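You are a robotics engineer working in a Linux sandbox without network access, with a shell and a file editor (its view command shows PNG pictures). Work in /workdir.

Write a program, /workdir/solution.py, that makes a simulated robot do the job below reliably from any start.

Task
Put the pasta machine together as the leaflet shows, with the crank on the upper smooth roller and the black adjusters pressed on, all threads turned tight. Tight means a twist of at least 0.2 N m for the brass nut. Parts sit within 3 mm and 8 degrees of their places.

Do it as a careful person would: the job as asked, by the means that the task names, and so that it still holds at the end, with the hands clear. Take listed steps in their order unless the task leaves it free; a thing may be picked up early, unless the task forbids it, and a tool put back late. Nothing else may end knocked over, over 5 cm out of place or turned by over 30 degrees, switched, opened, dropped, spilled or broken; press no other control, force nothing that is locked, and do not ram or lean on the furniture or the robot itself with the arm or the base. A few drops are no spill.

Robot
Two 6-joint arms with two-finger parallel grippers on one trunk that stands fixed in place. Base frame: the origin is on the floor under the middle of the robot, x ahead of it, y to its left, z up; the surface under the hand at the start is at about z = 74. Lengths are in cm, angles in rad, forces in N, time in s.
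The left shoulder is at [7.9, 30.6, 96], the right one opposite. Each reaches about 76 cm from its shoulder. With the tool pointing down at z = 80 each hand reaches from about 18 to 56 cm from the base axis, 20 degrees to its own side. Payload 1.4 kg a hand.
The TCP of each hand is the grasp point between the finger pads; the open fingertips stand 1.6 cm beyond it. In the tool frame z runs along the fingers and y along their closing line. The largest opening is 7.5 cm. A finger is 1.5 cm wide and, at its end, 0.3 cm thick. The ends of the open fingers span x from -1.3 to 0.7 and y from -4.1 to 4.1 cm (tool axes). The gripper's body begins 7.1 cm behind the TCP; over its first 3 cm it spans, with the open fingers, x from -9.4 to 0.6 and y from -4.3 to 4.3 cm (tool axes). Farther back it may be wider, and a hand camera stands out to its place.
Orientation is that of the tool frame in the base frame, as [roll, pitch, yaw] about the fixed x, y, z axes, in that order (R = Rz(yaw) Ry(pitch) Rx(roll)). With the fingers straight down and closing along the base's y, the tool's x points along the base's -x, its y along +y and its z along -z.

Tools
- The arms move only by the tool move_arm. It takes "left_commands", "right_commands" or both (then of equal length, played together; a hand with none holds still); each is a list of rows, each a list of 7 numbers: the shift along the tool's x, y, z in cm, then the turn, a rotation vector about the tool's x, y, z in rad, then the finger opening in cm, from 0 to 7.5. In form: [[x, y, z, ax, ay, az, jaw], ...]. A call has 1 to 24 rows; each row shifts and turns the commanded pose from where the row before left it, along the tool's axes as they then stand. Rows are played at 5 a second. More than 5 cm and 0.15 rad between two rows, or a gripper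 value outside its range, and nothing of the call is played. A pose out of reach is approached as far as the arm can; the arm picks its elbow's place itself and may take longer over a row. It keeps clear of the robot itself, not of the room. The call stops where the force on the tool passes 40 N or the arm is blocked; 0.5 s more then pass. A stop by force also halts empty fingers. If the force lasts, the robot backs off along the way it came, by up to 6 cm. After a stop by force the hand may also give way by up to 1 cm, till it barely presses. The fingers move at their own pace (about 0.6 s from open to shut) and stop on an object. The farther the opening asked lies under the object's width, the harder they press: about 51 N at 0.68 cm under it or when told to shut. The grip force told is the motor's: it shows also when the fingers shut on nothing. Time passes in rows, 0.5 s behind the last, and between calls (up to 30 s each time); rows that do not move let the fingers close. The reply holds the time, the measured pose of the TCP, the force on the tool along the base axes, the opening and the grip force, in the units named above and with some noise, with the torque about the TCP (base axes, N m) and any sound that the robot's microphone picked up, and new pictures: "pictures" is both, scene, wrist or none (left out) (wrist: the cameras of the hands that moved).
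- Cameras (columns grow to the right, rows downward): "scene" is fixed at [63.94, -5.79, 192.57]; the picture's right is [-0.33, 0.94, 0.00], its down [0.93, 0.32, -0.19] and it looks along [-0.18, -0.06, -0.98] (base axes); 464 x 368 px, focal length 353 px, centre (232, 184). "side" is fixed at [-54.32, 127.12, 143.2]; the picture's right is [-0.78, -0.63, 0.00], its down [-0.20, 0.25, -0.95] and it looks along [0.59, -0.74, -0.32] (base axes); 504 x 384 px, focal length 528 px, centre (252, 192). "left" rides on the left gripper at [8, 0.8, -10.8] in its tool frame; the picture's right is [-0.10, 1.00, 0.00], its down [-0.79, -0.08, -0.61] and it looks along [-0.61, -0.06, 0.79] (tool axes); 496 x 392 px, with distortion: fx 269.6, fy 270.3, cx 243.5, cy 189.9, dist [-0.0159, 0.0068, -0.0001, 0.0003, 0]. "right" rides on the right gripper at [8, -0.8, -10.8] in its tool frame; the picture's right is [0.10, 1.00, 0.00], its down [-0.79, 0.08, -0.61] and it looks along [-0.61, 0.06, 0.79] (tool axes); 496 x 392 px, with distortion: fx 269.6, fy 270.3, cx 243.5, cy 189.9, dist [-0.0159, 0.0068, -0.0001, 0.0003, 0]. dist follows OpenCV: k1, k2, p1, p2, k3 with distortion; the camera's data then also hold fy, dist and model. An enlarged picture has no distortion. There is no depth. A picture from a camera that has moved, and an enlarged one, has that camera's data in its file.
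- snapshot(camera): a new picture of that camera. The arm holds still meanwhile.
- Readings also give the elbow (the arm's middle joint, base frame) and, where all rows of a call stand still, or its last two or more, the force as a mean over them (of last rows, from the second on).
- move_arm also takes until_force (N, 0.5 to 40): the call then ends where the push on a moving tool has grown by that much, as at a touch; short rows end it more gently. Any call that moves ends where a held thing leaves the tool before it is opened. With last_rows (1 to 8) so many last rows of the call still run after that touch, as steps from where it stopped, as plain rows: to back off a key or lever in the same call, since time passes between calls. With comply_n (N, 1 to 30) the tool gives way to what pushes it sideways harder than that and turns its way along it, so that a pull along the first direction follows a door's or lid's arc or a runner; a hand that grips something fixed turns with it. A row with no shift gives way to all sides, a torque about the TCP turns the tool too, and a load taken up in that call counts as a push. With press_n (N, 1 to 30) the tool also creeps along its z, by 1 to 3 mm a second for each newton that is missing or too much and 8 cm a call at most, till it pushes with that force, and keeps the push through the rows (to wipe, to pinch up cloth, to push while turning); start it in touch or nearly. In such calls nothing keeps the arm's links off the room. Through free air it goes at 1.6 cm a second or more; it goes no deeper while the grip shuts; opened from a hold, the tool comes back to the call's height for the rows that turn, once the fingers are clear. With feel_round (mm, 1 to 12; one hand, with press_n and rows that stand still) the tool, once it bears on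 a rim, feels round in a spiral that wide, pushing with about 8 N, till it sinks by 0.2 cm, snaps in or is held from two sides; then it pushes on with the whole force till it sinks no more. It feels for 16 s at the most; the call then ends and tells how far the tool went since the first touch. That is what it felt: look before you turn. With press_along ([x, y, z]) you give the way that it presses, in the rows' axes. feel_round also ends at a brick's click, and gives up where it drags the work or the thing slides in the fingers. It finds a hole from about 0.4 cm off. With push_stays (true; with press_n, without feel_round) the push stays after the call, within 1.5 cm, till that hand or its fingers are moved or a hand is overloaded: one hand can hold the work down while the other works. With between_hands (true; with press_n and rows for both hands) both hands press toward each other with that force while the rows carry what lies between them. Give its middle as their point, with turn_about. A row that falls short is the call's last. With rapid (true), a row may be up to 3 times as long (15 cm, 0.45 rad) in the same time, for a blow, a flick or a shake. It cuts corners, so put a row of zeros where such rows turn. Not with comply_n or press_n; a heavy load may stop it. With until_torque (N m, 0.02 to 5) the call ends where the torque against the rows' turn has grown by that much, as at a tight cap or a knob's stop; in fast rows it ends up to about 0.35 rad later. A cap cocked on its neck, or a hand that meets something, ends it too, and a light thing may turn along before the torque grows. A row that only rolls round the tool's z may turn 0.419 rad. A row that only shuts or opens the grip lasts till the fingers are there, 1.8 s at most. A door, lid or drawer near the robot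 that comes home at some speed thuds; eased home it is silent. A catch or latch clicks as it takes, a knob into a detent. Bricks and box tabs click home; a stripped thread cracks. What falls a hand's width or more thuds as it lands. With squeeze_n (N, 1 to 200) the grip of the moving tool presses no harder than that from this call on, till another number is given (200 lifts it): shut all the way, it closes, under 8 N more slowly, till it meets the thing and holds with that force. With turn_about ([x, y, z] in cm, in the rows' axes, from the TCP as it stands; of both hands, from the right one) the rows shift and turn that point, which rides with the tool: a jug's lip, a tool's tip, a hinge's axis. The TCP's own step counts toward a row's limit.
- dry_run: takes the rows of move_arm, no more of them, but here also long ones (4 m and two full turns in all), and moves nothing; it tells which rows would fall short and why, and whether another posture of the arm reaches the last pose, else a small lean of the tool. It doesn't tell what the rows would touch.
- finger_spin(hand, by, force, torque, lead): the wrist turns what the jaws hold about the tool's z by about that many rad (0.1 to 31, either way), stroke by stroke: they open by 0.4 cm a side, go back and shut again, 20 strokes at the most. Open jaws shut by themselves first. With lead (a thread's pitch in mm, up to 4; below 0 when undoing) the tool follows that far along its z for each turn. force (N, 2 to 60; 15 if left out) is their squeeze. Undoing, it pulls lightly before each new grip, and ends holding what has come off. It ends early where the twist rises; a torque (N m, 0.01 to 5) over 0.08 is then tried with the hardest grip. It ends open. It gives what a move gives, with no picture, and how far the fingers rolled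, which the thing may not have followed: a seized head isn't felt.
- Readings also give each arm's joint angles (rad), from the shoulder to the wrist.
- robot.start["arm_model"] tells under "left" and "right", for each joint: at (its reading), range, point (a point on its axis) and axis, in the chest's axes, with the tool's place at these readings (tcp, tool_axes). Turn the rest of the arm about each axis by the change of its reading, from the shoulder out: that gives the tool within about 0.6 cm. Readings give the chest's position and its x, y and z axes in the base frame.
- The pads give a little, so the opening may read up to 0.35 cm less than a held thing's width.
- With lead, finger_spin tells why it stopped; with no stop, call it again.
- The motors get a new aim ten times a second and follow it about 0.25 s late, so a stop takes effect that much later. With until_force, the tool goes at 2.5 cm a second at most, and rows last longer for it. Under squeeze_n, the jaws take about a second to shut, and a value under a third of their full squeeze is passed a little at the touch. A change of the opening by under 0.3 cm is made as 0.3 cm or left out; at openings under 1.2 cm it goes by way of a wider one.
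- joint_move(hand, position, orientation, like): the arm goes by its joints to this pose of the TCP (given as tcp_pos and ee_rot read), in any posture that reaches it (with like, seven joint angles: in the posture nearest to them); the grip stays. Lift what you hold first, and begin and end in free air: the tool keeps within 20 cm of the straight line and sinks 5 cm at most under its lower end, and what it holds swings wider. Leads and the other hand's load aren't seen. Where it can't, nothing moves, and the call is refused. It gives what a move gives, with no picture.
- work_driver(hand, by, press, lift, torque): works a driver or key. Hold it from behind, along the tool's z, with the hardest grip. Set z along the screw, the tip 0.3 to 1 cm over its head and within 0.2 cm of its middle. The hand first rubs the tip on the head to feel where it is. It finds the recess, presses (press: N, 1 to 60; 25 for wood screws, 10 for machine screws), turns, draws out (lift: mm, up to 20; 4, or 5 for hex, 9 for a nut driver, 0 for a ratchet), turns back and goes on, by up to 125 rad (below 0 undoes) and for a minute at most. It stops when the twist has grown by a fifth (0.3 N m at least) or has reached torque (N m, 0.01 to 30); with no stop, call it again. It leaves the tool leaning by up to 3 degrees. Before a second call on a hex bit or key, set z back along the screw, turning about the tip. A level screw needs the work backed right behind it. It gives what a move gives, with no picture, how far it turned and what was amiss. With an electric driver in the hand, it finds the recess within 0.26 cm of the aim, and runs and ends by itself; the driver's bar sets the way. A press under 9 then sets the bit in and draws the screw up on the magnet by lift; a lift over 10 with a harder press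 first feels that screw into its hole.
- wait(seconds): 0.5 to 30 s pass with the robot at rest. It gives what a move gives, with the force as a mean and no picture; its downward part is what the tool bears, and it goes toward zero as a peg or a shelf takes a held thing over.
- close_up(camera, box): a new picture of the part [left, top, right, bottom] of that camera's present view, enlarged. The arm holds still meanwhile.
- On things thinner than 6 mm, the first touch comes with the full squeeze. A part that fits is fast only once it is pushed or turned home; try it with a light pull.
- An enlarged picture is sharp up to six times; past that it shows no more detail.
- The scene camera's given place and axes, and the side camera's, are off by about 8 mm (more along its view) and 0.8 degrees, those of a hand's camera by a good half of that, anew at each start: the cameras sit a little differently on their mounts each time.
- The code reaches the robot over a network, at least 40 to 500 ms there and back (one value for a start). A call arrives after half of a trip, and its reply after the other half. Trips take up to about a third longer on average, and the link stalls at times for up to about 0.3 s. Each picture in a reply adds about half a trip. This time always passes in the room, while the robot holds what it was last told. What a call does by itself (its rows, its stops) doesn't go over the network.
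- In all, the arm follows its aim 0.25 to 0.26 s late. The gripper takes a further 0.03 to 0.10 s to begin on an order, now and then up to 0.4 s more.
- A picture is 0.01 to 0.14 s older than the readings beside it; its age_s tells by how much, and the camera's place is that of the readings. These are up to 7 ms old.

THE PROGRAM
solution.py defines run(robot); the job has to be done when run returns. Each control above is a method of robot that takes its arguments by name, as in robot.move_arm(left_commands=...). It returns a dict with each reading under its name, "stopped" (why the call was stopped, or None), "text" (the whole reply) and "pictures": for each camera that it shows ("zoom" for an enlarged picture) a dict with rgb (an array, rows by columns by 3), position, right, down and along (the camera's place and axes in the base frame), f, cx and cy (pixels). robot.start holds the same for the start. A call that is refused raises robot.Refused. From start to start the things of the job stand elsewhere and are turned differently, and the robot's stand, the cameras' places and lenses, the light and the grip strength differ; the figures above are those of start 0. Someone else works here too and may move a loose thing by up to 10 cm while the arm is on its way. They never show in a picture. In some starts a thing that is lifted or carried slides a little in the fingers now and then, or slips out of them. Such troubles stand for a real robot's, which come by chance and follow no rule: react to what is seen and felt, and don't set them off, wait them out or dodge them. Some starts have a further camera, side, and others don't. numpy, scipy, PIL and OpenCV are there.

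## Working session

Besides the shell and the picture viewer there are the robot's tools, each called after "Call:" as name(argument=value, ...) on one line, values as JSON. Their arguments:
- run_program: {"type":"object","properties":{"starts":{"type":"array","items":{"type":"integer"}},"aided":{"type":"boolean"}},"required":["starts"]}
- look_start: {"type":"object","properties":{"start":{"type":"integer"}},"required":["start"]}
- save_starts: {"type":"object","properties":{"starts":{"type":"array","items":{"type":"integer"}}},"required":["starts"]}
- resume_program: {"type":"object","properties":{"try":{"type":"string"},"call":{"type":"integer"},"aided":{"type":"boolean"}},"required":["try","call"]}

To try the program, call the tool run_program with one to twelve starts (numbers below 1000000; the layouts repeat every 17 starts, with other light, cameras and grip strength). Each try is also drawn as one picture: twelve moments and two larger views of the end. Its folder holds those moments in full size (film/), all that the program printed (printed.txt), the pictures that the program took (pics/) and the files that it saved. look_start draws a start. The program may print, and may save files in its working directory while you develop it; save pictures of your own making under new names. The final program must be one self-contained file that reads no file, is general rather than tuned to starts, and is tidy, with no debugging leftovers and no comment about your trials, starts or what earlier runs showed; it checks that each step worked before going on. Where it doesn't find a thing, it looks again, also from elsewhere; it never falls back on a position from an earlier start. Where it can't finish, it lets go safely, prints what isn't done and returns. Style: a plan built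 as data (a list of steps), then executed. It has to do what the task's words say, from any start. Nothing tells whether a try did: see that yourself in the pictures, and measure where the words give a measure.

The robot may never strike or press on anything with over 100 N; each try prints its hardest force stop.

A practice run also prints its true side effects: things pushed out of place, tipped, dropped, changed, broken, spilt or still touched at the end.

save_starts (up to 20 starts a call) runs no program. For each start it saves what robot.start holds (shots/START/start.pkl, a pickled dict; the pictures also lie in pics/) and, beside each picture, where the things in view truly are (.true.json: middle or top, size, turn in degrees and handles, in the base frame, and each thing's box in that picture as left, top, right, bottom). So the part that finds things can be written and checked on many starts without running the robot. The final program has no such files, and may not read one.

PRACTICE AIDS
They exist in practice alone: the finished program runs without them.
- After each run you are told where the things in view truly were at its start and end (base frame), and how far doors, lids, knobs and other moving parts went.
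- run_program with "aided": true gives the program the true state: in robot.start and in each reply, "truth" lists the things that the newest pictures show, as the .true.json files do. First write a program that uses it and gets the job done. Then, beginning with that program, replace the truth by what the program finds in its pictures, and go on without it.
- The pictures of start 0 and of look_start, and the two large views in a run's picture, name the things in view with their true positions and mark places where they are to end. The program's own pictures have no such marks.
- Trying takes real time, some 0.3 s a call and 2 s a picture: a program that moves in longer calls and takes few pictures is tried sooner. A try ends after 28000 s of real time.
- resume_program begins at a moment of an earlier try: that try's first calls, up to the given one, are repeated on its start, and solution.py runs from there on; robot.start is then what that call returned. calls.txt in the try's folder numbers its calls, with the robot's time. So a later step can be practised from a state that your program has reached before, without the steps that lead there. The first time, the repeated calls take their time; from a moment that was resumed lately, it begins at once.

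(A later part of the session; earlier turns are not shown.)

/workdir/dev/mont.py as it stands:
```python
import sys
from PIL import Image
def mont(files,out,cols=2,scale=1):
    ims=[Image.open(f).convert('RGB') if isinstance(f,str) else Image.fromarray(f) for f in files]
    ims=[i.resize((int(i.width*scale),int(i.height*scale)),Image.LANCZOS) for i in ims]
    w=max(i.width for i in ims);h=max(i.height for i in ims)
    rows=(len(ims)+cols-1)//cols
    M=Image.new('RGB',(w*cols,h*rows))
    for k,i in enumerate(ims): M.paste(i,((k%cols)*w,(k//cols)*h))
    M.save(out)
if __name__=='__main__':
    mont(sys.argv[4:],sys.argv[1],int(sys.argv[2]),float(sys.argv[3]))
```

Call:
run_program(starts=[118,119,132,133,149,150])

```text
start 118: the program ran to its end; ended at 1804 s after 982 calls; force stops 0; side effects: none; picture: runs/057_start118/film.png
truly, at the start (base frame, cm): machine base middle [55.3, 7.3, 80.6], turned -88.0 degrees; smooth roller middle [44.9, 35.9, 76.6], turned -91.0 degrees; ribbed roller middle [63.2, 45.6, 75.3], turned 95.0 degrees; smooth roller middle [57.9, 35.8, 76.6], turned -91.0 degrees; ribbed roller middle [38.4, 36.0, 76.6], turned -91.0 degrees; slide block middle [40.6, 21.2, 75.0], turned -160.0 degrees; slide block middle [52.5, 24.0, 75.0], turned 91.0 degrees; side frame middle [68.0, -17.5, 79.9], turned -89.0 degrees; top bar middle [57.3, -34.5, 75.1], turned 39.0 degrees; slide block middle [36.2, 17.1, 75.0], turned 91.0 degrees; slide block middle [39.9, -2.8, 75.0], turned 99.0 degrees; side frame middle [68.1, -24.5, 79.9], turned -89.0 degrees; top bar middle [34.8, -22.3, 75.1], turned -7.0 degrees; gear guard middle [71.0, 7.9, 79.4], turned -12.0 degrees; crank handle middle [39.2, 6.8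, 75.0], turned -89.0 degrees; brass nut middle [60.6, -11.1, 74.9], turned 31.0 degrees
truly, at the end (base frame, cm): machine base middle [41.8, 0.7, 80.6], turned -92.0 degrees; smooth roller middle [45.2, -1.8, 82.1], turned -92.0 degrees; ribbed roller middle [38.3, -1.7, 82.1], turned -91.0 degrees; smooth roller middle [45.3, -1.9, 79.5], turned -92.0 degrees; ribbed roller middle [38.3, -1.5, 79.5], turned -92.0 degrees; slide block middle [45.1, -9.5, 83.6], turned -92.0 degrees; slide block middle [45.5, 7.1, 83.6], turned 88.0 degrees; side frame middle [41.6, -9.4, 80.3], turned -92.0 degrees; top bar middle [42.0, 7.2, 85.8], turned -91.0 degrees; slide block middle [38.5, 7.3, 83.6], turned 88.0 degrees; slide block middle [38.1, -9.3, 83.6], turned 89.0 degrees; side frame middle [42.0, 7.2, 80.3], turned -92.0 degrees; top bar middle [41.6, -9.4, 85.8], turned -92.0 degrees; gear guard middle [71.0, 7.9, 79.4], turned -12.0 degrees; crank handle middle [49.7, -45.4, 75.0], turned 179.0 degrees; brass nut middle [42.0, 7.2, 86.9], turned -163.0 degrees
fit the lower ribbed roller: the ribbed roller slipped out of the fingers
tighten the brass nut at the guard end: the hand does not settle over the nut
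tighten the brass nut at the guard end: the hand does not settle over the nut
fit the brass nut at the crank end: the right arm finds no free way
fit the brass nut at the crank end: the fingers missed the brass nut
fit the brass nut at the crank end: no hand can get at the brass nut
fit the brass nut at the crank end: no hand can get at the brass nut
fit the brass nut at the crank end: no hand can get at the brass nut
fit the brass nut at the crank end: no hand can get at the brass nut
fit the brass nut at the crank end: no hand can get at the brass nut
fit the brass nut at the crank end: no hand can get at the brass nut
not done: fit the brass nut at the crank end; tighten the brass nut at the crank end; fit the gear guard; fit

start 119: the program ran to its end; ended at 2326 s after 1213 calls; force stops 0; side effects: none; picture: runs/057_start119/film.png
truly, at the start (base frame, cm): machine base middle [49.6, -5.1, 80.6], turned -90.0 degrees; smooth roller middle [48.0, 25.2, 76.6], turned -105.0 degrees; ribbed roller middle [54.3, 23.5, 76.6], turned -105.0 degrees; smooth roller middle [67.7, 20.7, 75.5], turned 164.0 degrees; ribbed roller middle [41.8, 26.8, 76.6], turned -105.0 degrees; slide block middle [38.8, 10.0, 75.0], turned 142.0 degrees; slide block middle [30.7, -9.9, 75.0], turned -149.0 degrees; side frame middle [56.8, -37.5, 79.9], turned -85.0 degrees; top bar middle [40.2, -54.4, 75.1], turned -85.0 degrees; slide block middle [35.0, 0.9, 75.0], turned 29.0 degrees; slide block middle [66.0, -14.1, 75.0], turned 90.0 degrees; side frame middle [57.4, -44.5, 79.9], turned -85.0 degrees; top bar middle [61.0, -27.0, 75.1], turned -83.0 degrees; gear guard middle [62.2, -0.8, 79.4], turned 9.0 degrees; crank handle middle [35.6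, -19.5, 75.0], turned -92.0 degrees; brass nut middle [36.1, -27.3, 74.9], turned 113.0 degrees
truly, at the end (base frame, cm): machine base middle [42.0, -1.1, 80.6], turned -84.0 degrees; smooth roller middle [45.8, -3.2, 79.5], turned -84.0 degrees; ribbed roller middle [38.9, -3.9, 82.1], turned -84.0 degrees; smooth roller middle [45.7, -3.0, 82.1], turned -84.0 degrees; ribbed roller middle [38.7, -3.8, 79.5], turned -84.0 degrees; slide block middle [39.6, -11.6, 83.6], turned -84.0 degrees; slide block middle [38.0, 5.0, 83.6], turned 96.0 degrees; side frame middle [41.4, 5.3, 80.3], turned 96.0 degrees; top bar middle [43.0, -11.2, 85.8], turned -84.0 degrees; slide block middle [44.9, 5.7, 83.6], turned -84.0 degrees; slide block middle [46.5, -10.8, 83.6], turned 96.0 degrees; side frame middle [43.0, -11.2, 80.3], turned -84.0 degrees; top bar middle [41.4, 5.4, 85.8], turned -84.0 degrees; gear guard middle [41.1, 8.3, 80.6], turned -84.0 degrees; crank handle middle [47.0, -15.4, 79.2], turned -84.0 degrees; brass nut middle [43.0, -11.2, 86.9], turned -38.0 degrees
the side frame at the crank end has left the fingers
fit the side frame at the crank end: the side frame slipped out of the fingers
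fit the lower smooth roller: the smooth roller slipped out of the fingers
fit the upper ribbed roller: the upper ribbed roller does not go home
the top bar at the crank end has left the fingers
fit the top bar at the crank end: the top bar at the crank end is not in its place
fit the top bar at the crank end: the top bar slipped out of the fingers
the pasta machine is put together

start 132: the program ran to its end; ended at 2113 s after 947 calls; force stops 0; side effects: none; picture: runs/057_start132/film.png
truly, at the start (base frame, cm): machine base middle [54.6, 2.0, 80.6], turned -92.0 degrees; smooth roller middle [43.8, 32.3, 76.6], turned -90.0 degrees; ribbed roller middle [50.3, 32.3, 76.6], turned -90.0 degrees; smooth roller middle [56.8, 32.2, 76.6], turned -90.0 degrees; ribbed roller middle [37.3, 32.3, 76.6], turned -90.0 degrees; slide block middle [65.9, 9.2, 75.0], turned 172.0 degrees; slide block middle [70.5, 4.7, 75.0], turned -74.0 degrees; side frame middle [65.0, -22.4, 79.9], turned -73.0 degrees; top bar middle [46.1, -22.3, 76.3], turned -112.0 degrees; slide block middle [73.2, -5.1, 75.0], turned 149.0 degrees; slide block middle [67.8, -8.7, 75.0], turned 178.0 degrees; side frame middle [67.1, -29.1, 79.9], turned -73.0 degrees; top bar middle [36.0, -36.0, 75.1], turned 4.0 degrees; gear guard middle [68.3, 20.3, 79.4], turned 149.0 degrees; crank handle middle [39.6, 5.6, 75.0], turned -114.0 degrees; brass nut middle [49.9, -35.5, 74.9], turned -47.0 degrees
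truly, at the end (base frame, cm): machine base middle [43.6, 2.6, 80.6], turned -91.0 degrees; smooth roller middle [47.1, 0.2, 79.5], turned -92.0 degrees; ribbed roller middle [40.1, 0.4, 82.1], turned -91.0 degrees; smooth roller middle [47.1, 0.3, 82.1], turned -91.0 degrees; ribbed roller middle [40.0, 0.3, 79.5], turned -91.0 degrees; slide block middle [46.9, -7.6, 83.6], turned -91.0 degrees; slide block middle [40.3, 9.1, 83.6], turned -91.0 degrees; side frame middle [43.4, -7.5, 80.3], turned -91.0 degrees; top bar middle [43.8, 9.1, 85.8], turned -91.0 degrees; slide block middle [39.9, -7.5, 83.6], turned 89.0 degrees; slide block middle [47.3, 9.0, 83.6], turned -91.0 degrees; side frame middle [43.8, 9.1, 80.3], turned -91.0 degrees; top bar middle [43.3, -7.5, 85.8], turned -92.0 degrees; gear guard middle [43.9, 12.0, 80.6], turned -91.0 degrees; crank handle middle [46.7, -12.2, 79.2], turned -91.0 degrees; brass nut middle [43.7, 9.1, 86.9], turned -2.0 degrees
fit the front slide block at the guard end: the slide block is not where it was
fit the crank: the crank slipped out of the fingers
the pasta machine is put together

start 133: the program ran to its end; ended at 1099 s after 542 calls; force stops 0; side effects: none; picture: runs/057_start133/film.png
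truly, at the start (base frame, cm): machine base middle [55.4, 6.3, 80.6], turned -89.0 degrees; smooth roller middle [45.7, 34.1, 76.6], turned -74.0 degrees; ribbed roller middle [51.9, 35.9, 76.6], turned -74.0 degrees; smooth roller middle [68.4, 43.5, 75.3], turned -83.0 degrees; ribbed roller middle [39.5, 32.2, 76.6], turned -74.0 degrees; slide block middle [67.3, 0.7, 75.0], turned 104.0 degrees; slide block middle [38.5, -13.2, 75.0], turned 165.0 degrees; side frame middle [56.3, -24.2, 79.9], turned -69.0 degrees; top bar middle [38.4, -26.6, 76.1], turned -136.0 degrees; slide block middle [77.4, 28.9, 75.0], turned 139.0 degrees; slide block middle [34.2, -13.1, 75.0], turned -180.0 degrees; side frame middle [58.8, -30.7, 79.9], turned -69.0 degrees; top bar middle [39.2, -44.0, 75.1], turned -164.0 degrees; gear guard middle [70.5, 17.0, 79.4], turned -26.0 degrees; crank handle middle [42.4, -2.1, 75.0], turned -90.0 degrees; brass nut middle [71.1, -25.3, 74.9], turned -180.0 degrees
truly, at the end (base frame, cm): machine base middle [42.6, 3.9, 80.6], turned -92.0 degrees; smooth roller middle [46.1, 1.3, 79.5], turned -92.0 degrees; ribbed roller middle [39.1, 1.7, 79.5], turned -92.0 degrees; smooth roller middle [46.0, 1.5, 82.1], turned -92.0 degrees; ribbed roller middle [39.1, 1.7, 82.1], turned -92.0 degrees; slide block middle [46.3, 10.3, 83.6], turned 89.0 degrees; slide block middle [39.4, 10.5, 83.6], turned 88.0 degrees; side frame middle [42.3, -6.2, 80.3], turned -92.0 degrees; top bar middle [38.4, -26.6, 76.1], turned -136.0 degrees; slide block middle [79.7, 27.3, 75.0], turned 152.0 degrees; slide block middle [45.8, -6.3, 83.6], turned 88.0 degrees; side frame middle [42.9, 10.4, 80.3], turned -92.0 degrees; top bar middle [39.2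, -44.0, 75.1], turned -164.0 degrees; gear guard middle [70.5, 17.0, 79.4], turned -26.0 degrees; crank handle middle [49.2, -44.7, 75.0], turned 119.0 degrees; brass nut middle [71.1, -25.3, 74.9], turned -180.0 degrees
fit the front slide block at the crank end: the fingers missed the slide block
fit the front slide block at the crank end: no hand can get at the slide block
fit the front slide block at the crank end: no hand can get at the slide block
fit the front slide block at the crank end: no hand can get at the slide block
fit the front slide block at the crank end: no hand can get at the slide block
fit the front slide block at the crank end: no hand can get at the slide block
fit the front slide block at the crank end: no hand can get at the slide block
fit the front slide block at the crank end: no hand can get at the slide block
not done: fit the front slide block at the crank end; fit the top bar at the guard end; fit the top bar at the

start 149: the program ran to its end; ended at 2693 s after 1274 calls; force stops 0; side effects: none; picture: runs/057_start149/film.png
truly, at the start (base frame, cm): machine base middle [54.6, 2.0, 80.6], turned -92.0 degrees; smooth roller middle [43.8, 32.3, 76.6], turned -90.0 degrees; ribbed roller middle [50.3, 32.3, 76.6], turned -90.0 degrees; smooth roller middle [56.8, 32.2, 76.6], turned -90.0 degrees; ribbed roller middle [37.3, 32.3, 76.6], turned -90.0 degrees; slide block middle [65.9, 9.2, 75.0], turned 172.0 degrees; slide block middle [70.5, 4.7, 75.0], turned -74.0 degrees; side frame middle [65.0, -22.4, 79.9], turned -73.0 degrees; top bar middle [46.1, -22.3, 76.3], turned -112.0 degrees; slide block middle [73.2, -5.1, 75.0], turned 149.0 degrees; slide block middle [67.8, -8.7, 75.0],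 turned 178.0 degrees; side frame middle [67.1, -29.1, 79.9], turned -73.0 degrees; top bar middle [36.0, -36.0, 75.1], turned 4.0 degrees; gear guard middle [68.3, 20.3, 79.4], turned 149.0 degrees; crank handle middle [39.6, 5.6, 75.0], turned -114.0 degrees; brass nut middle [49.9, -35.5, 74.9], turned -47.0 degrees
truly, at the end (base frame, cm): machine base middle [43.4, 2.8, 80.6], turned -93.0 degrees; smooth roller middle [46.8, 0.5, 79.5], turned -93.0 degrees; ribbed roller middle [39.8, 0.8, 79.5], turned -93.0 degrees; smooth roller middle [46.8, 0.5, 82.1], turned -93.0 degrees; ribbed roller middle [39.8, 0.8, 82.1], turned -93.0 degrees; slide block middle [47.2, 9.2, 83.6], turned -93.0 degrees; slide block middle [40.3, 9.5, 83.6], turned 87.0 degrees; side frame middle [43.7, 9.3, 80.3], turned -93.0 degrees; top bar middle [43.7, 9.3, 85.8], turned -93.0 degrees; slide block middle [39.4, -7.1, 83.6], turned 87.0 degrees; slide block middle [46.4, -7.4, 83.6], turned 87.0 degrees; side frame middle [42.9, -7.2, 80.3], turned -93.0 degrees; top bar middle [42.9, -7.3, 85.8], turned -93.0 degrees; gear guard middle [43.8, 12.3, 80.6], turned -93.0 degrees; crank handle middle [46.1, -12.0, 79.2], turned -93.0 degrees; brass nut middle [43.7, 9.3, 86.9], turned -7.0 degrees
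the lower smooth roller has left the fingers
fit the lower smooth roller: the smooth roller slipped out of the fingers
fit the lower smooth roller: the smooth roller is not where it was
fit the lower smooth roller: the fingers missed the smooth roller
fit the lower smooth roller: the fingers missed the smooth roller
fit the lower smooth roller: no grip works for the smooth roller
fit the lower smooth roller: the smooth roller is not where it was
the lower ribbed roller has left the fingers
fit the lower ribbed roller: the ribbed roller slipped out of the fingers
fit the upper ribbed roller: the ribbed roller is not where it was
fit the rear slide block at the crank end: the slide block slipped out of the fingers
the pasta machine is put together

start 150: the program ran to its end; ended at 1939 s after 1089 calls; force stops 0; side effects: none; picture: runs/057_start150/film.png
truly, at the start (base frame, cm): machine base middle [55.4, 6.3, 80.6], turned -89.0 degrees; smooth roller middle [45.7, 34.1, 76.6], turned -74.0 degrees; ribbed roller middle [51.9, 35.9, 76.6], turned -74.0 degrees; smooth roller middle [68.4, 43.5, 75.3], turned -83.0 degrees; ribbed roller middle [39.5, 32.2, 76.6], turned -74.0 degrees; slide block middle [67.3, 0.7, 75.0], turned 104.0 degrees; slide block middle [38.5, -13.2, 75.0], turned 165.0 degrees; side frame middle [56.3, -24.2, 79.9], turned -69.0 degrees; top bar middle [38.4, -26.6, 76.1], turned -136.0 degrees; slide block middle [77.4, 28.9, 75.0], turned 139.0 degrees; slide block middle [34.2, -13.1, 75.0], turned -180.0 degrees; side frame middle [58.8, -30.7, 79.9], turned -69.0 degrees; top bar middle [39.2, -44.0, 75.1], turned -164.0 degrees; gear guard middle [70.5, 17.0, 79.4], turned -26.0 degrees; crank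 handle middle [42.4, -2.1, 75.0], turned -90.0 degrees; brass nut middle [71.1, -25.3, 74.9], turned -180.0 degrees
truly, at the end (base frame, cm): machine base middle [42.3, 4.1, 80.6], turned -92.0 degrees; smooth roller middle [45.7, 1.7, 79.5], turned -93.0 degrees; ribbed roller middle [38.8, 1.9, 82.1], turned -93.0 degrees; smooth roller middle [45.7, 1.7, 82.1], turned -92.0 degrees; ribbed roller middle [38.7, 2.0, 79.5], turned -93.0 degrees; slide block middle [39.1, 10.7, 83.6], turned 88.0 degrees; slide block middle [45.4, -6.1, 83.6], turned 88.0 degrees; side frame middle [41.9, -6.0, 80.3], turned -92.0 degrees; top bar middle [42.6, 10.6, 85.8], turned -92.0 degrees; slide block middle [38.4, -5.8, 83.6], turned 88.0 degrees; slide block middle [46.1, 10.5, 83.6], turned -92.0 degrees; side frame middle [42.6, 10.6, 80.3], turned -92.0 degrees; top bar middle [41.8, -6.0, 85.8], turned -92.0 degrees; gear guard middle [42.8, 13.6, 80.6], turned -93.0 degrees; crank handle middle [45.2, -10.8, 79.2], turned -93.0 degrees; brass nut middle [41.8, -6.0, 86.9], turned -87.0 degrees
gather the far parts: the fingers missed the slide block
gather the far parts: no grip works for the slide block
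fit the front slide block at the guard end: the slide block is not where it was
the top bar at the crank end has left the fingers
fit the top bar at the crank end: the top bar slipped out of the fingers
the pasta machine is put together
```

```bash
cd /workdir; cat dev/lg.sh; grep -nE "TROUBLE|LOST|DROP|TEXT|POOR|STEP" runs/057_start118/log.txt | cut -c1-200 | tail -40;  grep -nE "TROUBLE|LOST|DROP|TEXT|POOR|STEP" runs/057_start133/log.txt | cut -c1-200| tail -30
```

```text
#!/bin/bash
# lg.sh dir from to [grep -v pattern]
awk -v a=$2 -v b=$3 '{n=substr($1,2)+0; if ($1 ~ /^c[0-9]/ && n>=a && n<=b) print}' /workdir/runs/$1/log.txt | grep -Ev "${4:- survey |CHECKPOINT}" | sed -E 's/ p[0-9]+ t[0-9]+//; s/np.float64//g; s/  +/ /g; s/\[ /[/g; s/ \]/]/g; s/(^|[^0-9])0\.([0-9])/\1.\2/g' | cut -c1-200
33:c43 p24 t86 STEP bring the base within reach
76:c121 p48 t230 STEP gather the far parts
78:c121 p48 t230 STEP fit the side frame at the crank end
141:c166 p63 t309 STEP fit the side frame at the guard end
180:c203 p71 t372 STEP fit the lower smooth roller
196:c225 p75 t415 STEP fit the lower ribbed roller
204:c237 p77 t446 TEXT ['stopped in row 6 (left hand): the held thing left the tool; the commanded pose is now the measured one'] None
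206:c238 p77 t448 LOST ribbed roller [39.74 36.76 79.87]
207:c238 p77 t448 TROUBLE the ribbed roller slipped out of the fingers 
221:c255 p89 t457 STEP fit the lower ribbed roller
237:c274 p93 t507 STEP fit the upper smooth roller
252:c293 p97 t543 STEP fit the upper ribbed roller
274:c317 p102 t594 STEP fit the rear slide block at the guard end
295:c338 p107 t632 STEP fit the rear slide block at the crank end
325:c363 p113 t680 STEP fit the front slide block at the guard end
339:c380 p117 t710 STEP fit the front slide block at the crank end
361:c400 p122 t749 STEP fit the top bar at the guard end
403:c444 p132 t832 STEP fit the top bar at the crank end
485:c500 p148 t936 STEP fit the brass nut at the guard end
515:c539 p157 t1023 STEP tighten the brass nut at the guard end
534:c615 p167 t1184 TROUBLE the hand does not settle over the nut 
548:c634 p179 t1199 STEP tighten the brass nut at the guard end
553:c644 p183 t1221 TROUBLE the hand does not settle over the nut 
573:c674 p199 t1270 STEP tighten the brass nut at the guard end
612:c738 p213 t1373 STEP fit the brass nut at the crank end
631:c758 p222 t1428 TROUBLE the right arm finds no free way 
645:c774 p234 t1441 STEP fit the brass nut at the crank end
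650:c784 p235 t1475 TROUBLE the fingers missed the brass nut 
670:c811 p251 t1520 STEP fit the brass nut at the crank end
682:c819 p255 t1553 TROUBLE no hand can get at the brass nut 
714:c860 p283 t1608 STEP fit the brass nut at the crank end
715:c860 p283 t1608 TROUBLE no hand can get at the brass nut 
735:c887 p299 t1653 STEP fit the brass nut at the crank end
736:c887 p299 t1653 TROUBLE no hand can get at the brass nut 
755:c913 p315 t1697 STEP fit the brass nut at the crank end
756:c913 p315 t1697 TROUBLE no hand can get at the brass nut 
774:c938 p331 t1739 STEP fit the brass nut at the crank end
775:c938 p331 t1739 TROUBLE no hand can get at the brass nut 
809:c980 p359 t1797 STEP fit the brass nut at the crank end
810:c980 p359 t1797 TROUBLE no hand can get at the brass nut 
1:c0 p0 t0 STEP find the parts
16:c16 p12 t10 STEP learn the errors of the arms
31:c45 p24 t101 STEP bring the base within reach
64:c109 p46 t234 STEP gather the far parts
73:c123 p49 t270 STEP fit the side frame at the crank end
93:c148 p54 t318 STEP fit the side frame at the guard end
116:c173 p59 t367 STEP fit the lower smooth roller
133:c192 p63 t411 STEP fit the lower ribbed roller
148:c210 p67 t448 STEP fit the upper smooth roller
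173:c247 p75 t527 STEP fit the upper ribbed roller
188:c264 p79 t563 STEP fit the rear slide block at the guard end
213:c287 p85 t610 STEP fit the rear slide block at the crank end
279:c326 p96 t693 STEP fit the front slide block at the guard end
305:c349 p102 t745 STEP fit the front slide block at the crank end
310:c361 p103 t778 TROUBLE the fingers missed the slide block 
324:c379 p116 t793 STEP fit the front slide block at the crank end
325:c379 p116 t793 TROUBLE no hand can get at the slide block 
347:c405 p133 t844 STEP fit the front slide block at the crank end
348:c405 p133 t844 TROUBLE no hand can get at the slide block 
369:c432 p150 t893 STEP fit the front slide block at the crank end
370:c432 p150 t893 TROUBLE no hand can get at the slide block 
391:c458 p167 t942 STEP fit the front slide block at the crank end
392:c458 p167 t942 TROUBLE no hand can get at the slide block 
412:c486 p184 t994 STEP fit the front slide block at the crank end
413:c486 p184 t994 TROUBLE no hand can get at the slide block 
433:c514 p201 t1047 STEP fit the front slide block at the crank end
434:c514 p201 t1047 TROUBLE no hand can get at the slide block 
456:c540 p218 t1092 STEP fit the front slide block at the crank end
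457:c540 p218 t1092 TROUBLE no hand can get at the slide block 
```

```bash
cd /workdir; bash dev/lg.sh 057_start133 349 362; grep -E "survey slide" runs/057_start133/log.txt | cut -c1-250 | head -8; sed -n 73,76p runs/057_start133/log.txt | cut -c1-200;  bash dev/lg.sh 057_start133 109 124
```

```text
c349 measure slide block support .73 seen 145 [-0. -0. .16] [.13 -.04 -.03]
c349 STEP fit the front slide block at the crank end
c353 rivals [((.83), 1.0, .0, 0)]
c353 thing slide block score .83 [.05 .23 -.29] turn 1.2 [78.14 28.91 74.74]
c353 pick left slide block off .35 1.2 room .36 margin .22
c357 closing [-.13 -.03 .07]
c361 TROUBLE the fingers missed the slide block 
c16 p12 t10 survey slide block [([34.2, -12.3, 75.0], 1, np.float64(0.81)), ([67.2, 1.6, 75.0], 104, np.float64(0.8)), ([77.2, 29.8, 75.0], 137, np.float64(0.73)), ([38.5, -12.4, 75.0], 166, np.float64(0.72))]
c97 p42 t188 survey slide block [([68.2, 0.5, 75.1], 104, np.float64(0.82)), ([35.1, -13.4, 75.1], 1, np.float64(0.8)), ([78.1, 28.7, 75.1], 138, np.float64(0.75)), ([39.4, -13.4, 75.1], 166, np.float64(0.74))]
c379 p116 t793 survey slide block [([80.4, 27.1, 75.0], 152, np.float64(0.83))]
c395 p129 t807 survey slide block [([80.4, 27.1, 75.0], 152, np.float64(0.81))]
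c421 p146 t852 survey slide block [([80.4, 27.0, 75.0], 152, np.float64(0.82))]
c448 p163 t901 survey slide block [([80.4, 27.0, 75.0], 152, np.float64(0.82))]
c474 p180 t951 survey slide block [([80.4, 27.0, 75.0], 152, np.float64(0.83))]
c502 p197 t1002 survey slide block [([80.4, 27.0, 74.9], 152, np.float64(0.83))]
c123 p49 t270 STEP fit the side frame at the crank end
c125 p50 t276 rivals [(np.float64(0.83), 0.97, 0.0, 0)]
c125 p50 t276 thing side frame score 0.84 [-0.   -0.07 -0.16] turn 0.8 [ 57.35 -24.5   79.62]
c125 p50 t276 pick right side frame off 0.19 0.8 room 1.79 margin 1.03
c109 sight right support .73 seen 850 strain 1.7 [.01 -.06 .03] [-.03 -.04 -.01]
c109 sight right support .76 seen 852 strain 1.0 [-.17 -.22 .08] [.13 -.11 .03]
c109 STEP gather the far parts
c111 rivals [((.91), 1.0, .0, 0)]
c111 thing slide block score .91 [-.06 -.05 -.12] turn .2 [68.09 .52 74.93]
c111 pick right slide block off .15 .2 room .19 margin .37
c113 closing [.08 -.08 .03]
c116 held slide block support .91 seen 135 [-.01 -.05 .12] [-0. -.81 -.07] width 2.31
c118 held slide block support .89 seen 135 [-.01 -0. .02] [.05 -.36 -.04] width 2.31
c120 put slide block [.22 -.12 -.25]
c123 STEP fit the side frame at the crank end
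```

```bash
cd /workdir; bash dev/lg.sh 057_start118 738 820 " survey |CHECKPOINT| sight "; grep -E "survey brass" runs/057_start118/log.txt | cut -c1-250
```

```text
c738 measure brass nut support .92 seen 166 [0. 0. .08] [-.26 .02 0.]
c738 STEP fit the brass nut at the crank end
c742 rivals [((.73), 1.0, (.25), 0)]
c742 thing brass nut score .47 [-2.73 -1.24 .01] turn .5 [68.94 -4.21 74.77]
c744 rivals [((.89), 1.0, .0, 0)]
c744 thing brass nut score .89 [-.02 -.21 -.04] turn .1 [71.66 -3.18 74.71]
c746 rivals [((.74), 1.0, (.26), 0)]
c746 thing brass nut score .48 [-2.38 -1.53 .07] turn .3 [69.28 -4.72 74.78]
c748 rivals [((.93), 1.0, .0, 0)]
c748 thing brass nut score .93 [.11 .17 .04] turn .3 [71.76 -3.01 74.75]
c750 rivals [((.72), 1.0, (.28), 0)]
c750 thing brass nut score .44 [-3.37 -.26 -.07] turn .8 [68.39 -3.28 74.68]
c752 rivals [((.89), 1.0, .0, 0)]
c752 thing brass nut score .89 [-.09 -.08 -.11] turn .1 [71.67 -3.09 74.64]
c754 rivals [((.75), 1.0, (.25), 0)]
c754 thing brass nut score .45 [-2.01 -1.78 .13] turn .3 [69.66 -4.88 74.77]
c756 rivals [((.88), 1.0, .0, 0)]
c756 thing brass nut score .88 [.07 .06 .02] turn .3 [71.75 -3.03 74.66]
c758 rivals [((.72), 1.0, (.28), 0)]
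c758 thing brass nut score .44 [-3.42 -.32 .01] turn .8 [68.32 -3.36 74.67]
c758 TROUBLE the right arm finds no free way 
c774 STEP fit the brass nut at the crank end
c778 rivals [((.82), 1.0, .0, 0)]
c778 thing brass nut score .82 [-.1 .01 .21] turn .0 [71.57 -2.95 74.97]
c778 pick left brass nut off .23 .0 room .36 margin .09
c780 closing [.03 .11 -.07]
c784 TROUBLE the fingers missed the brass nut 
c811 STEP fit the brass nut at the crank end
c813 rivals [((.4), 1.0, (.03), 0), ((.52), 1.0, .0, 2), ((.45), 1.0, .0, 2), ((.35), 1.0, .0, 3)]
c813 thing brass nut score .52 [-.89 -.7 .15] turn 90.2 [71.34 -4.31 74.86]
c813 pick right brass nut off 1.18 90.2 room -1.85 margin -3.42
c815 rivals [((.54), 1.0, .0, 2), ((.36), 1.0, .0, 0), ((.42), 1.0, .0, 1), ((.54), 1.0, .0, 2), ((.59), 1.0, .0, 2), ((.48), 1.0, .0, 3), ((.55), 1.0, .0, 3)]
c815 thing brass nut score .59 [.72 .65 .19] turn 173.6 [72.06 -3.66 75.06]
c815 pick right brass nut off 2.81 173.6 room -7.18 margin -3.79
c817 rivals [((.63), 1.0, .0, 2), ((.37), 1.0, .0, 0), ((.43), 1.0, .0, 1), ((.55), 1.0, .0, 2), ((.63), 1.0, .0, 2), ((.55), 1.0, .0, 3), ((.66), 1.0, .0, 3)]
c817 thing brass nut score .66 [-.06 -.3 -.26] turn 27.5 [72. -3.96 74.79]
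c817 pick right brass nut off .42 27.5 room .37 margin -1.08
c819 rivals [((.66), 1.0, .0, 3), ((.52), 1.0, .0, 0), ((.39), .69, .0, 1), ((.48), 1.0, .0, 2), ((.44), 1.0, .0, 2), ((.67), 1.0, .0, 3), ((.45), 1.0, .0, 3)]
c819 thing brass nut score .66 [.45 .23 .16] turn 124.6 [72.45 -3.73 74.95]
c819 TROUBLE no hand can get at the brass nut 
c16 p12 t9 survey brass nut [([70.4, -5.0, 75.0], 0, np.float64(0.95)), ([60.0, -12.2, 75.0], 0, np.float64(0.84))]
c109 p44 t191 survey brass nut [([71.6, -3.2, 74.9], 0, np.float64(0.89)), ([61.3, -10.5, 74.9], 0, np.float64(0.88))]
c255 p89 t457 survey brass nut [([71.7, -3.1, 74.8], 0, np.float64(0.9)), ([61.5, -10.4, 74.8], 0, np.float64(0.86))]
c634 p179 t1199 survey brass nut [([71.6, -3.1, 74.8], 0, np.float64(0.88))]
c662 p195 t1235 survey brass nut [([71.6, -3.1, 74.8], 0, np.float64(0.88))]
c774 p234 t1441 survey brass nut [([71.7, -3.0, 74.8], 0, np.float64(0.9))]
c799 p247 t1484 survey brass nut [([72.2, -3.7, 74.8], 0, np.float64(0.61))]
c834 p267 t1564 survey brass nut []
c849 p279 t1574 survey brass nut [([72.5, -3.6, 74.9], 39, np.float64(0.77))]
c876 p295 t1619 survey brass nut [([72.5, -3.6, 74.9], 39, np.float64(0.77))]
c902 p311 t1662 survey brass nut [([72.5, -3.6, 74.8], 38, np.float64(0.78))]
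c928 p327 t1706 survey brass nut [([72.5, -3.6, 74.8], 39, np.float64(0.77))]
c955 p343 t1751 survey brass nut [([72.4, -3.6, 74.8], 39, 0.45)]
c969 p355 t1764 survey brass nut [([72.4, -3.6, 74.8], 39, np.float64(0.77))]
```

```bash
cd /workdir/runs/057_start133; ls ov | sed -n 1,400p | grep -E "^(c?0?35[0-9]|c?0?36[0-9])" ; ls ov | tail -30 | tr '\n' ' '; ls pics | wc -l; sed -n 345,365p calls.txt | cut -c1-260
```

```text
0353_slide_block.jpg
0353_slide_block.pkl
0474_machine.jpg 0474_machine.pkl 0478_machine.jpg 0478_machine.pkl 0480_machine.jpg 0480_machine.pkl 0483_machine.jpg 0483_machine.pkl 0486_machine.jpg 0486_machine.pkl 0502_machine.jpg 0502_machine.pkl 0505_machine.jpg 0505_machine.pkl 0508_machine.jpg 0508_machine.pkl 0511_machine.jpg 0511_machine.pkl 0514_machine.jpg 0514_machine.pkl 0530_machine.jpg 0530_machine.pkl 0533_machine.jpg 0533_machine.pkl 0535_machine.jpg 0535_machine.pkl 0538_machine.jpg 0538_machine.pkl 0540_machine.jpg 0540_machine.pkl 444
345 739.9 s move_arm
346 741.2 s move_arm
347 742.7 s move_arm
348 745.0 s move_arm
349 745.3 s close_up
350 756.2 s move_arm
351 757.2 s joint_move
352 762.1 s move_arm
353 762.5 s close_up
354 765.0 s move_arm
355 766.3 s move_arm
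356 767.8 s move_arm
357 770.4 s move_arm
358 772.5 s move_arm
359 773.8 s move_arm
360 775.4 s move_arm
361 778.5 s move_arm
362 779.8 s wait
363 780.8 s joint_move
364 786.8 s move_arm
365 788.4 s move_arm
```

```bash
cd /workdir; cat dev/trace.py; cat src/i_arm.py
```

```text
import pickle, sys, os, traceback
np.set_printoptions(precision=2,suppress=True,linewidth=200)
cv2.setNumThreads(1)
_LOG=open('log.txt','w',buffering=1); _REC=open('rec.pkl','wb'); _T0=time.time(); _N=[0,0,0.0]
def trace(*a): print('c%d p%d t%.0f'%tuple(_N),*a,file=_LOG)
def record(*a): pickle.dump(a,_REC); _REC.flush()
class Counted:
    def __init__(s,r): s.r=r; s.start=r.start; s.Refused=r.Refused
    def __getattr__(s,n):
        def call(**k):
            _N[0]+=1; out=getattr(s.r,n)(**k); _N[1]+=bool(out.get('pictures')); _N[2]=out.get('time',_N[2])
            odd=[l for l in out.get('text','').split('\n') if l and not l.startswith(('time','left_','right_','chest','stops so','left joints','right joints','picture','zoom','camera'))]
            if odd and n!='close_up' and n!='snapshot': trace('TEXT',odd,repr(out.get('heard')))
            return out
        return call
def _names():
    d={id(v):k for k,v in globals().items() if isinstance(v,(type,Kind,Shape)) and getattr(v,'__module__',__name__)==__name__}
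    d.update({id(v.shape):k+'.shape' for k,v in globals().items() if isinstance(v,Kind)}); d.update({id(s):'SEATS[%d]'%k for k,s in enumerate(SEATS)}); return d
def checkpoint(world,tag):
    if isinstance(tag,list): world._done=tag; tag=len(tag)
    names=_names()
    class P(pickle.Pickler):
        def persistent_id(s,o): return 'ROBOT' if o is world.robot else names.get(id(o))
        def reducer_override(s,o):
            return (getattr,(type(o),'__new__')) if False else NotImplemented
    with open('state_%d.pkl'%_N[0],'wb') as f: P(f,protocol=1).dump(world)
    trace('CHECKPOINT',tag,'real %.0f cpu %.0f'%(time.time()-_T0,time.process_time()))
def restore(robot,f):
    class U(pickle.Unpickler):
        def persistent_load(s,n): return robot if n=='ROBOT' else eval(n)
    return U(open(f,'rb')).load()
_run=run
def main(robot): _run(robot)
def resume(robot,f):
    world=restore(robot,f); plan=make_plan(); carry_out(world,plan,{plan[k] for k in world._done})
def run(robot):
    try: main(Counted(robot))
    except Exception: trace(traceback.format_exc()); print('CRASH')
    import resource; trace('END real %.0f cpu %.0f rss %d'%(time.time()-_T0,time.process_time(),resource.getrusage(0).ru_maxrss/1024))
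def snap(tag,view,bodies):
    os.makedirs('ov',exist_ok=True); im=view.rgb[:,:,::-1].copy(); bl=Solids((b.shape,b.T) for b in bodies)
    for b in bodies:
        if b.matched:
            e=view.visible(b.shape,b.T,bl,250)
            for p in view.project(apply(b.T,e[:,:3])): cv2.circle(im,(int(p[0]*8),int(p[1]*8)),5,(255,255,0),-1,cv2.LINE_AA,3)
    cv2.imwrite('ov/%04d_%s.jpg'%(_N[0],tag.replace(' ','_')),im)
    names=_names()
    pickle.dump(dict(rgb=cv2.imencode('.jpg',view.rgb,[cv2.IMWRITE_JPEG_QUALITY,96,cv2.IMWRITE_JPEG_SAMPLING_FACTOR,cv2.IMWRITE_JPEG_SAMPLING_FACTOR_444])[1],f=view.f,c=view.c,size=view.size,T=view.T,
        bodies=[(names.get(id(b.shape)) or b.shape.solid_list,b.T,b.matched) for b in bodies]),open('ov/%04d_%s.pkl'%(_N[0],tag.replace(' ','_')),'wb'))
def record_view(v):
    w=copy.copy(v); w.maps={}; w.paints=None; d=dict(w.__dict__); d['rgb']=cv2.imencode('.jpg',v.rgb,[cv2.IMWRITE_JPEG_QUALITY,97,cv2.IMWRITE_JPEG_SAMPLING_FACTOR,cv2.IMWRITE_JPEG_SAMPLING_FACTOR_444])[1]
    pickle.dump(d,open('view_%d.pkl'%_N[0],'wb'))
_print=print
def print(*a,file=None):
    _print(*a,file=file) if file else _print(' '.join(map(str,a))[:110])
# ---------------------------------------------------------------- the arms

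class Friction:
    """Learns how far each joint's command has to lead it, from the lead that is left when the joint stops."""

    LOCAL = np.array([1.5, 2.5, 2.5, 2.5, 2.0, 2.0]) * 1e-3

    def __init__(self):
        base, per_load = np.array([6, 9, 8, 19, 15, 14]) * 1e-3, np.array([0, 1.7, 1.6, 4, 4, 0]) * 1e-3
        self.terms = np.stack([base, per_load, *np.zeros((3, 6))], 1)
        self.P = np.array([np.diag(np.square([0.3 * b, 0.3 * p, 0.5 * p, l, l])) for b, p, l in zip(base, per_load, self.LOCAL)])
        self.posture = np.zeros(6)

    @staticmethod
    def features(way, torque):
        return np.stack([way, way * np.abs(torque), torque, way, np.ones(6)], 1)

    def lead(self, way, torque):
        return (self.terms * self.features(way, torque)).sum(1)

    def learn(self, q, way, torque, lead):
        keep = np.ones(5)
        keep[3:] = math.exp(-0.03 - np.linalg.norm(q - self.posture) / 0.6)
        self.posture, self.terms = q, self.terms * keep
        self.P = self.P * np.outer(keep, keep) + np.eye(5) * (1 - keep ** 2) * self.LOCAL[:, None, None] ** 2
        surprise = lead - self.lead(way, torque)
        for j, row in enumerate(self.features(way, torque)):
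            if way[j]:
                pull = self.P[j] @ row
                total = row @ pull + 0.8e-3 ** 2
                total = max(total, surprise[j] ** 2 / 16)
                self.terms[j] += pull * surprise[j] / total
                self.P[j] -= np.outer(pull, pull) / total


class Arm:
    """One arm: where it truly is, and commands that take it to true poses in spite of friction."""

    def __init__(self, robot, hand, calibration):
        self.robot, self.hand, self.calibration = robot, hand, calibration
        self.kin, self.friction = Kinematics(robot.start, hand), Friction()
        self.command = read_pose(robot.start, hand)
        self.lens = robot.start["pictures"][hand]
        self.stated_mount = inv(self.command) @ camera_pose(self.lens)
        self.jaw, self.load, self.adrift, self.calls, self.heard = WIDEST, 0.0, True, 0, ""
        self.held, self.hold, self.gripped, self.partner = None, None, None, None
        self.note(robot.start)

    def note(self, reply):
        """Takes in the readings of a reply; pose and joint readings together are steadier than either."""
        q, T = read_joints(reply, self.hand), read_pose(reply, self.hand)
        weights = np.repeat([1 / 0.01, 1 / 1e-3], 3)
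        J = self.kin.jacobian(q, T[:3, 3]) * weights[:, None]
        self.read = q + np.linalg.solve(J.T @ J + np.eye(6) / 0.4e-3 ** 2, J.T @ (weights * offset_of(T, self.kin.forward(q))))
        self.width, self.reply = reply[self.hand + "_grip_width"], reply
        self.aim = self.kin.solve(self.command)[0][0]
        self.torque = self.kin.holding_torque(self.read) + STIFFNESS * (self.aim - self.read)

    @property
    def q(self):
        return self.read + self.calibration.error(self.hand, self.torque)

    @property
    def tool(self):
        return self.kin.forward(self.q)

    @property
    def mount(self):
        return self.calibration.mount(self.hand, self.stated_mount)

    @property
    def camera(self):
        return self.tool @ self.mount

    @property
    def grasp(self):
        """The held thing's pose in the tool frame."""
        return self.mount @ self.hold

    def solids(self):
        """Shapes and poses of the arm, its hand and what that holds."""
        held = [(self.held.shape, self.tool @ self.grasp)] if self.held else []
        joints = [self.kin.root, *self.kin.solve(self.tool)[2][0]]
        return [(hand_shape(self.width), self.tool), (WRIST, self.tool), *map(limb, joints, joints[1:]), *held]

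    def lowest(self, tools, openings):
        """The height of the hand's lowest point at each of these tool poses."""
        balls = hand_balls(0, self.stated_mount[1, 3])
        heights = tools[:, 2, :3] @ balls[:, :3].T - balls[:, 3]
        fingers = heights[:, :2 * len(FINGER)].min(1) - np.abs(tools[:, 2, 1]) * openings / 2
        return tools[:, 2, 3] + np.minimum(fingers, heights[:, 2 * len(FINGER):].min(1))

    def balls(self, tools, opening):
        """Centres (n, balls, 3) and radii of the balls that fill hand and arm at these tool poses."""
        tools, own = np.reshape(tools, (-1, 4, 4)), hand_balls(opening, self.stated_mount[1, 3])
        elbow, wrist, centre = np.moveaxis(self.kin.solve(tools)[2], 1, 0)
        links = [a + s * (b - a) for a, b in ((self.kin.root + 0 * elbow, elbow), (elbow, wrist)) for s in np.linspace(0.2, 1, 5)]
        links = np.stack(links + [(wrist + centre) / 2], 1)
        hand = own[:, :3] @ tools[:, :3, :3].transpose(0, 2, 1) + tools[:, None, :3, 3]
        return np.concatenate([hand, links], 1), np.concatenate([own[:, 3], np.full(links.shape[1], LINK_RADIUS)])

    def torque_for(self, q, force, point=None):
        """Joint torques with which the hand pushes with this force (N) at a point of the tool frame."""
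        at = apply(self.kin.forward(q), (0, 0, 0) if point is None else point)
        return self.kin.jacobian(q, at)[:3].T @ force / 100

    def aims(self, path, force=(0, 0, 0), point=None):
        """Commanded joint angles that make the true ones follow a path, and the way each joint is last driven."""
        stuck, way, aims = self.q, np.zeros(6), []
        for q in path:
            driven = np.abs(q - stuck) > 0.0008
            way = np.where(driven, np.sign(q - stuck), way)
            stuck = np.where(driven, q, stuck)
            own = self.kin.holding_torque(q)
            extra = self.torque_for(q, EZ * self.load) + self.torque_for(q, np.array(force, float), point)
            lead = self.friction.lead(way, own + extra) + extra / STIFFNESS
            aims.append(stuck - self.calibration.error(self.hand, own + STIFFNESS * lead) + lead)
        return aims, way

    def rows(self, aims):
        """Rows that lead the commanded pose through these joint angles."""
        rows = []
        for q in aims:
            start, goal = self.command, self.kin.forward(np.clip(q, self.kin.least, self.kin.limits[:, 1]))
            distance, angle = gap(start, goal)
            count = math.ceil(max(distance / 4.9, angle / 0.147, 1e-6))
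            for k in range(count):
                after = between(start, goal, (k + 1) / count)
                step = inv(self.command) @ after
                rows.append([*step[:3, 3].tolist(), *rotvec(step).tolist(), self.jaw])
                self.command = after
        return rows

    def still(self, count):
        return [[0, 0, 0, 0, 0, 0, self.jaw]] * count

    def halted(self, reply):
        """After a stop the commands of both arms start afresh at about the read poses."""
        for arm in (self, self.partner):
            arm.command, arm.adrift = read_pose(reply, arm.hand), True
            arm.note(reply)

    def play(self, rows, **options):
        for first in range(0, len(rows), 24):
            reply = self.robot.move_arm(**{self.hand + "_commands": rows[first:first + 24]}, **options)
            self.heard, self.calls = self.heard + str(reply.get("heard", "")), self.calls + 1
            if reply["stopped"]:
                trace("stopped", self.hand, reply["stopped"])
                self.halted(reply)
                if "left the tool" in reply["stopped"]:
                    self.note(self.robot.wait(seconds=1.0))
                return False
            self.adrift |= "out of reach" in reply["text"]
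        self.note(reply)
        return True

    def anchor(self):
        """Sets the commanded pose, which creeps off its reckoning over many calls, to a known one; needs free air."""
        here = self.kin.forward(self.read)
        for T in (self.command, here)[int(gap(self.command, here)[0] > 3):]:
            try:
                reply = self.robot.joint_move(hand=self.hand, position=T[:3, 3].tolist(),
                                              orientation=Rotation.from_matrix(T[:3, :3]).as_euler("xyz").tolist())
            except self.robot.Refused:
                continue
            self.command, self.adrift, self.calls = T, False, 0
            return self.note(reply)

    def follow(self, path, free=True, rest=1, force=(0, 0, 0), point=None):
        """Moves along true joint angles; in free air the outcome teaches the friction model."""
        aims, way = self.aims(path, force, point)
        before = self.q
        done = self.play(self.rows(aims) + self.still(rest))
        if done and free and not self.adrift:
            extra = self.torque_for(self.read, EZ * self.load)
            own = self.kin.holding_torque(self.read) + extra
            lead = self.aim - self.read - extra / STIFFNESS
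            record("friction", self.hand, self.read, way, own, lead, self.friction.lead(way, own), self.q - before, path[-1] - self.q, len(path), rest)
            self.friction.learn(self.read, way, own, lead)
        return done

    def line(self, goal, step, start=None):
        start = self.tool if start is None else start
        distance, angle = gap(start, goal)
        bend = np.ptp(self.kin.solve(np.array([start, goal]))[0][:, 2])
        count = math.ceil(max(distance, 25 * angle, 20 * bend, 0.01) / step)
        shares = np.arange(1, count + 1) / count
        if count > 1:
            shares = np.concatenate([[0.25 / count], shares[:-1], [1 - 0.3 / count, 1]])
        return list(self.kin.solve(np.array([between(start, goal, s) for s in shares]))[0])

    def glide(self, goal, step=1.5, **options):
        return self.follow(self.line(goal, step), **options)

    def miss(self, goal, point=(0, 0, 0)):
        """From a point of the tool frame to where it would be at the goal."""
        return apply(goal, point) - apply(self.tool, point)

    def reach(self, goal, tolerance, point=(0, 0, 0), tries=3, step=1.0):
        """Glides to a pose through free air, and again while a point of the tool misses its place by too much; gives the miss."""
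        for _ in range(tries):
            if not self.glide(goal, step):
                raise Trouble(f"the {self.hand} hand met something")
            record("reach", self.hand, self.miss(goal, point))
            if np.linalg.norm(self.miss(goal, point)) < tolerance:
                break
        return np.linalg.norm(self.miss(goal, point))

    def relax(self):
        """Brings the command back to where the arm is, so that it presses on nothing."""
        self.play(self.rows([(self.aim + self.read) / 2, self.read]))

    def grip(self, opening, **options):
        self.jaw = float(np.clip(opening, 0, WIDEST))
        return self.play(self.still(2), **options)


def play_together(rows):
    """Plays rows for both arms at once."""
    length = max(map(len, rows.values())) + 2
    rows = {arm: own + arm.still(length - len(own)) for arm, own in rows.items()}
    leader = next(iter(rows))
    for first in range(0, length, 24):
        reply = leader.robot.move_arm(**{arm.hand + "_commands": own[first:first + 24] for arm, own in rows.items()})
        if reply["stopped"]:
            return leader.halted(reply)
    for arm in rows:
        arm.note(reply)
```

```bash
cd /workdir; grep -n "checkpoint\|CHECKPOINT" runs/057_start133/log.txt | tail -3; ls runs/057_start133/state_*; ls runs/057_start118/state_*; python3 dev/mont.py /tmp/m.jpg 3 0.9 runs/057_start133/ov/0353_slide_block.jpg runs/057_start118/ov/0742_brass_nut.jpg runs/057_start118/ov/0744_brass_nut.jpg runs/057_start118/ov/0778_brass_nut.jpg runs/057_start118/ov/0813_brass_nut.jpg runs/057_start118/ov/0819_brass_nut.jpg
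```

```text
212:c287 p85 t610 CHECKPOINT 11 real 494 cpu 54
278:c326 p96 t693 CHECKPOINT 12 real 582 cpu 60
304:c349 p102 t745 CHECKPOINT 13 real 637 cpu 67
runs/057_start133/state_109.pkl
runs/057_start133/state_123.pkl
runs/057_start133/state_148.pkl
runs/057_start133/state_16.pkl
runs/057_start133/state_173.pkl
runs/057_start133/state_192.pkl
runs/057_start133/state_210.pkl
runs/057_start133/state_247.pkl
runs/057_start133/state_264.pkl
runs/057_start133/state_287.pkl
runs/057_start133/state_326.pkl
runs/057_start133/state_349.pkl
runs/057_start133/state_45.pkl
runs/057_start133/state_62.pkl
runs/057_start118/state_121.pkl
runs/057_start118/state_16.pkl
runs/057_start118/state_166.pkl
runs/057_start118/state_203.pkl
runs/057_start118/state_225.pkl
runs/057_start118/state_274.pkl
runs/057_start118/state_293.pkl
runs/057_start118/state_317.pkl
runs/057_start118/state_338.pkl
runs/057_start118/state_363.pkl
runs/057_start118/state_380.pkl
runs/057_start118/state_400.pkl
runs/057_start118/state_43.pkl
runs/057_start118/state_444.pkl
runs/057_start118/state_500.pkl
runs/057_start118/state_539.pkl
runs/057_start118/state_738.pkl
runs/057_start118/state_75.pkl
```

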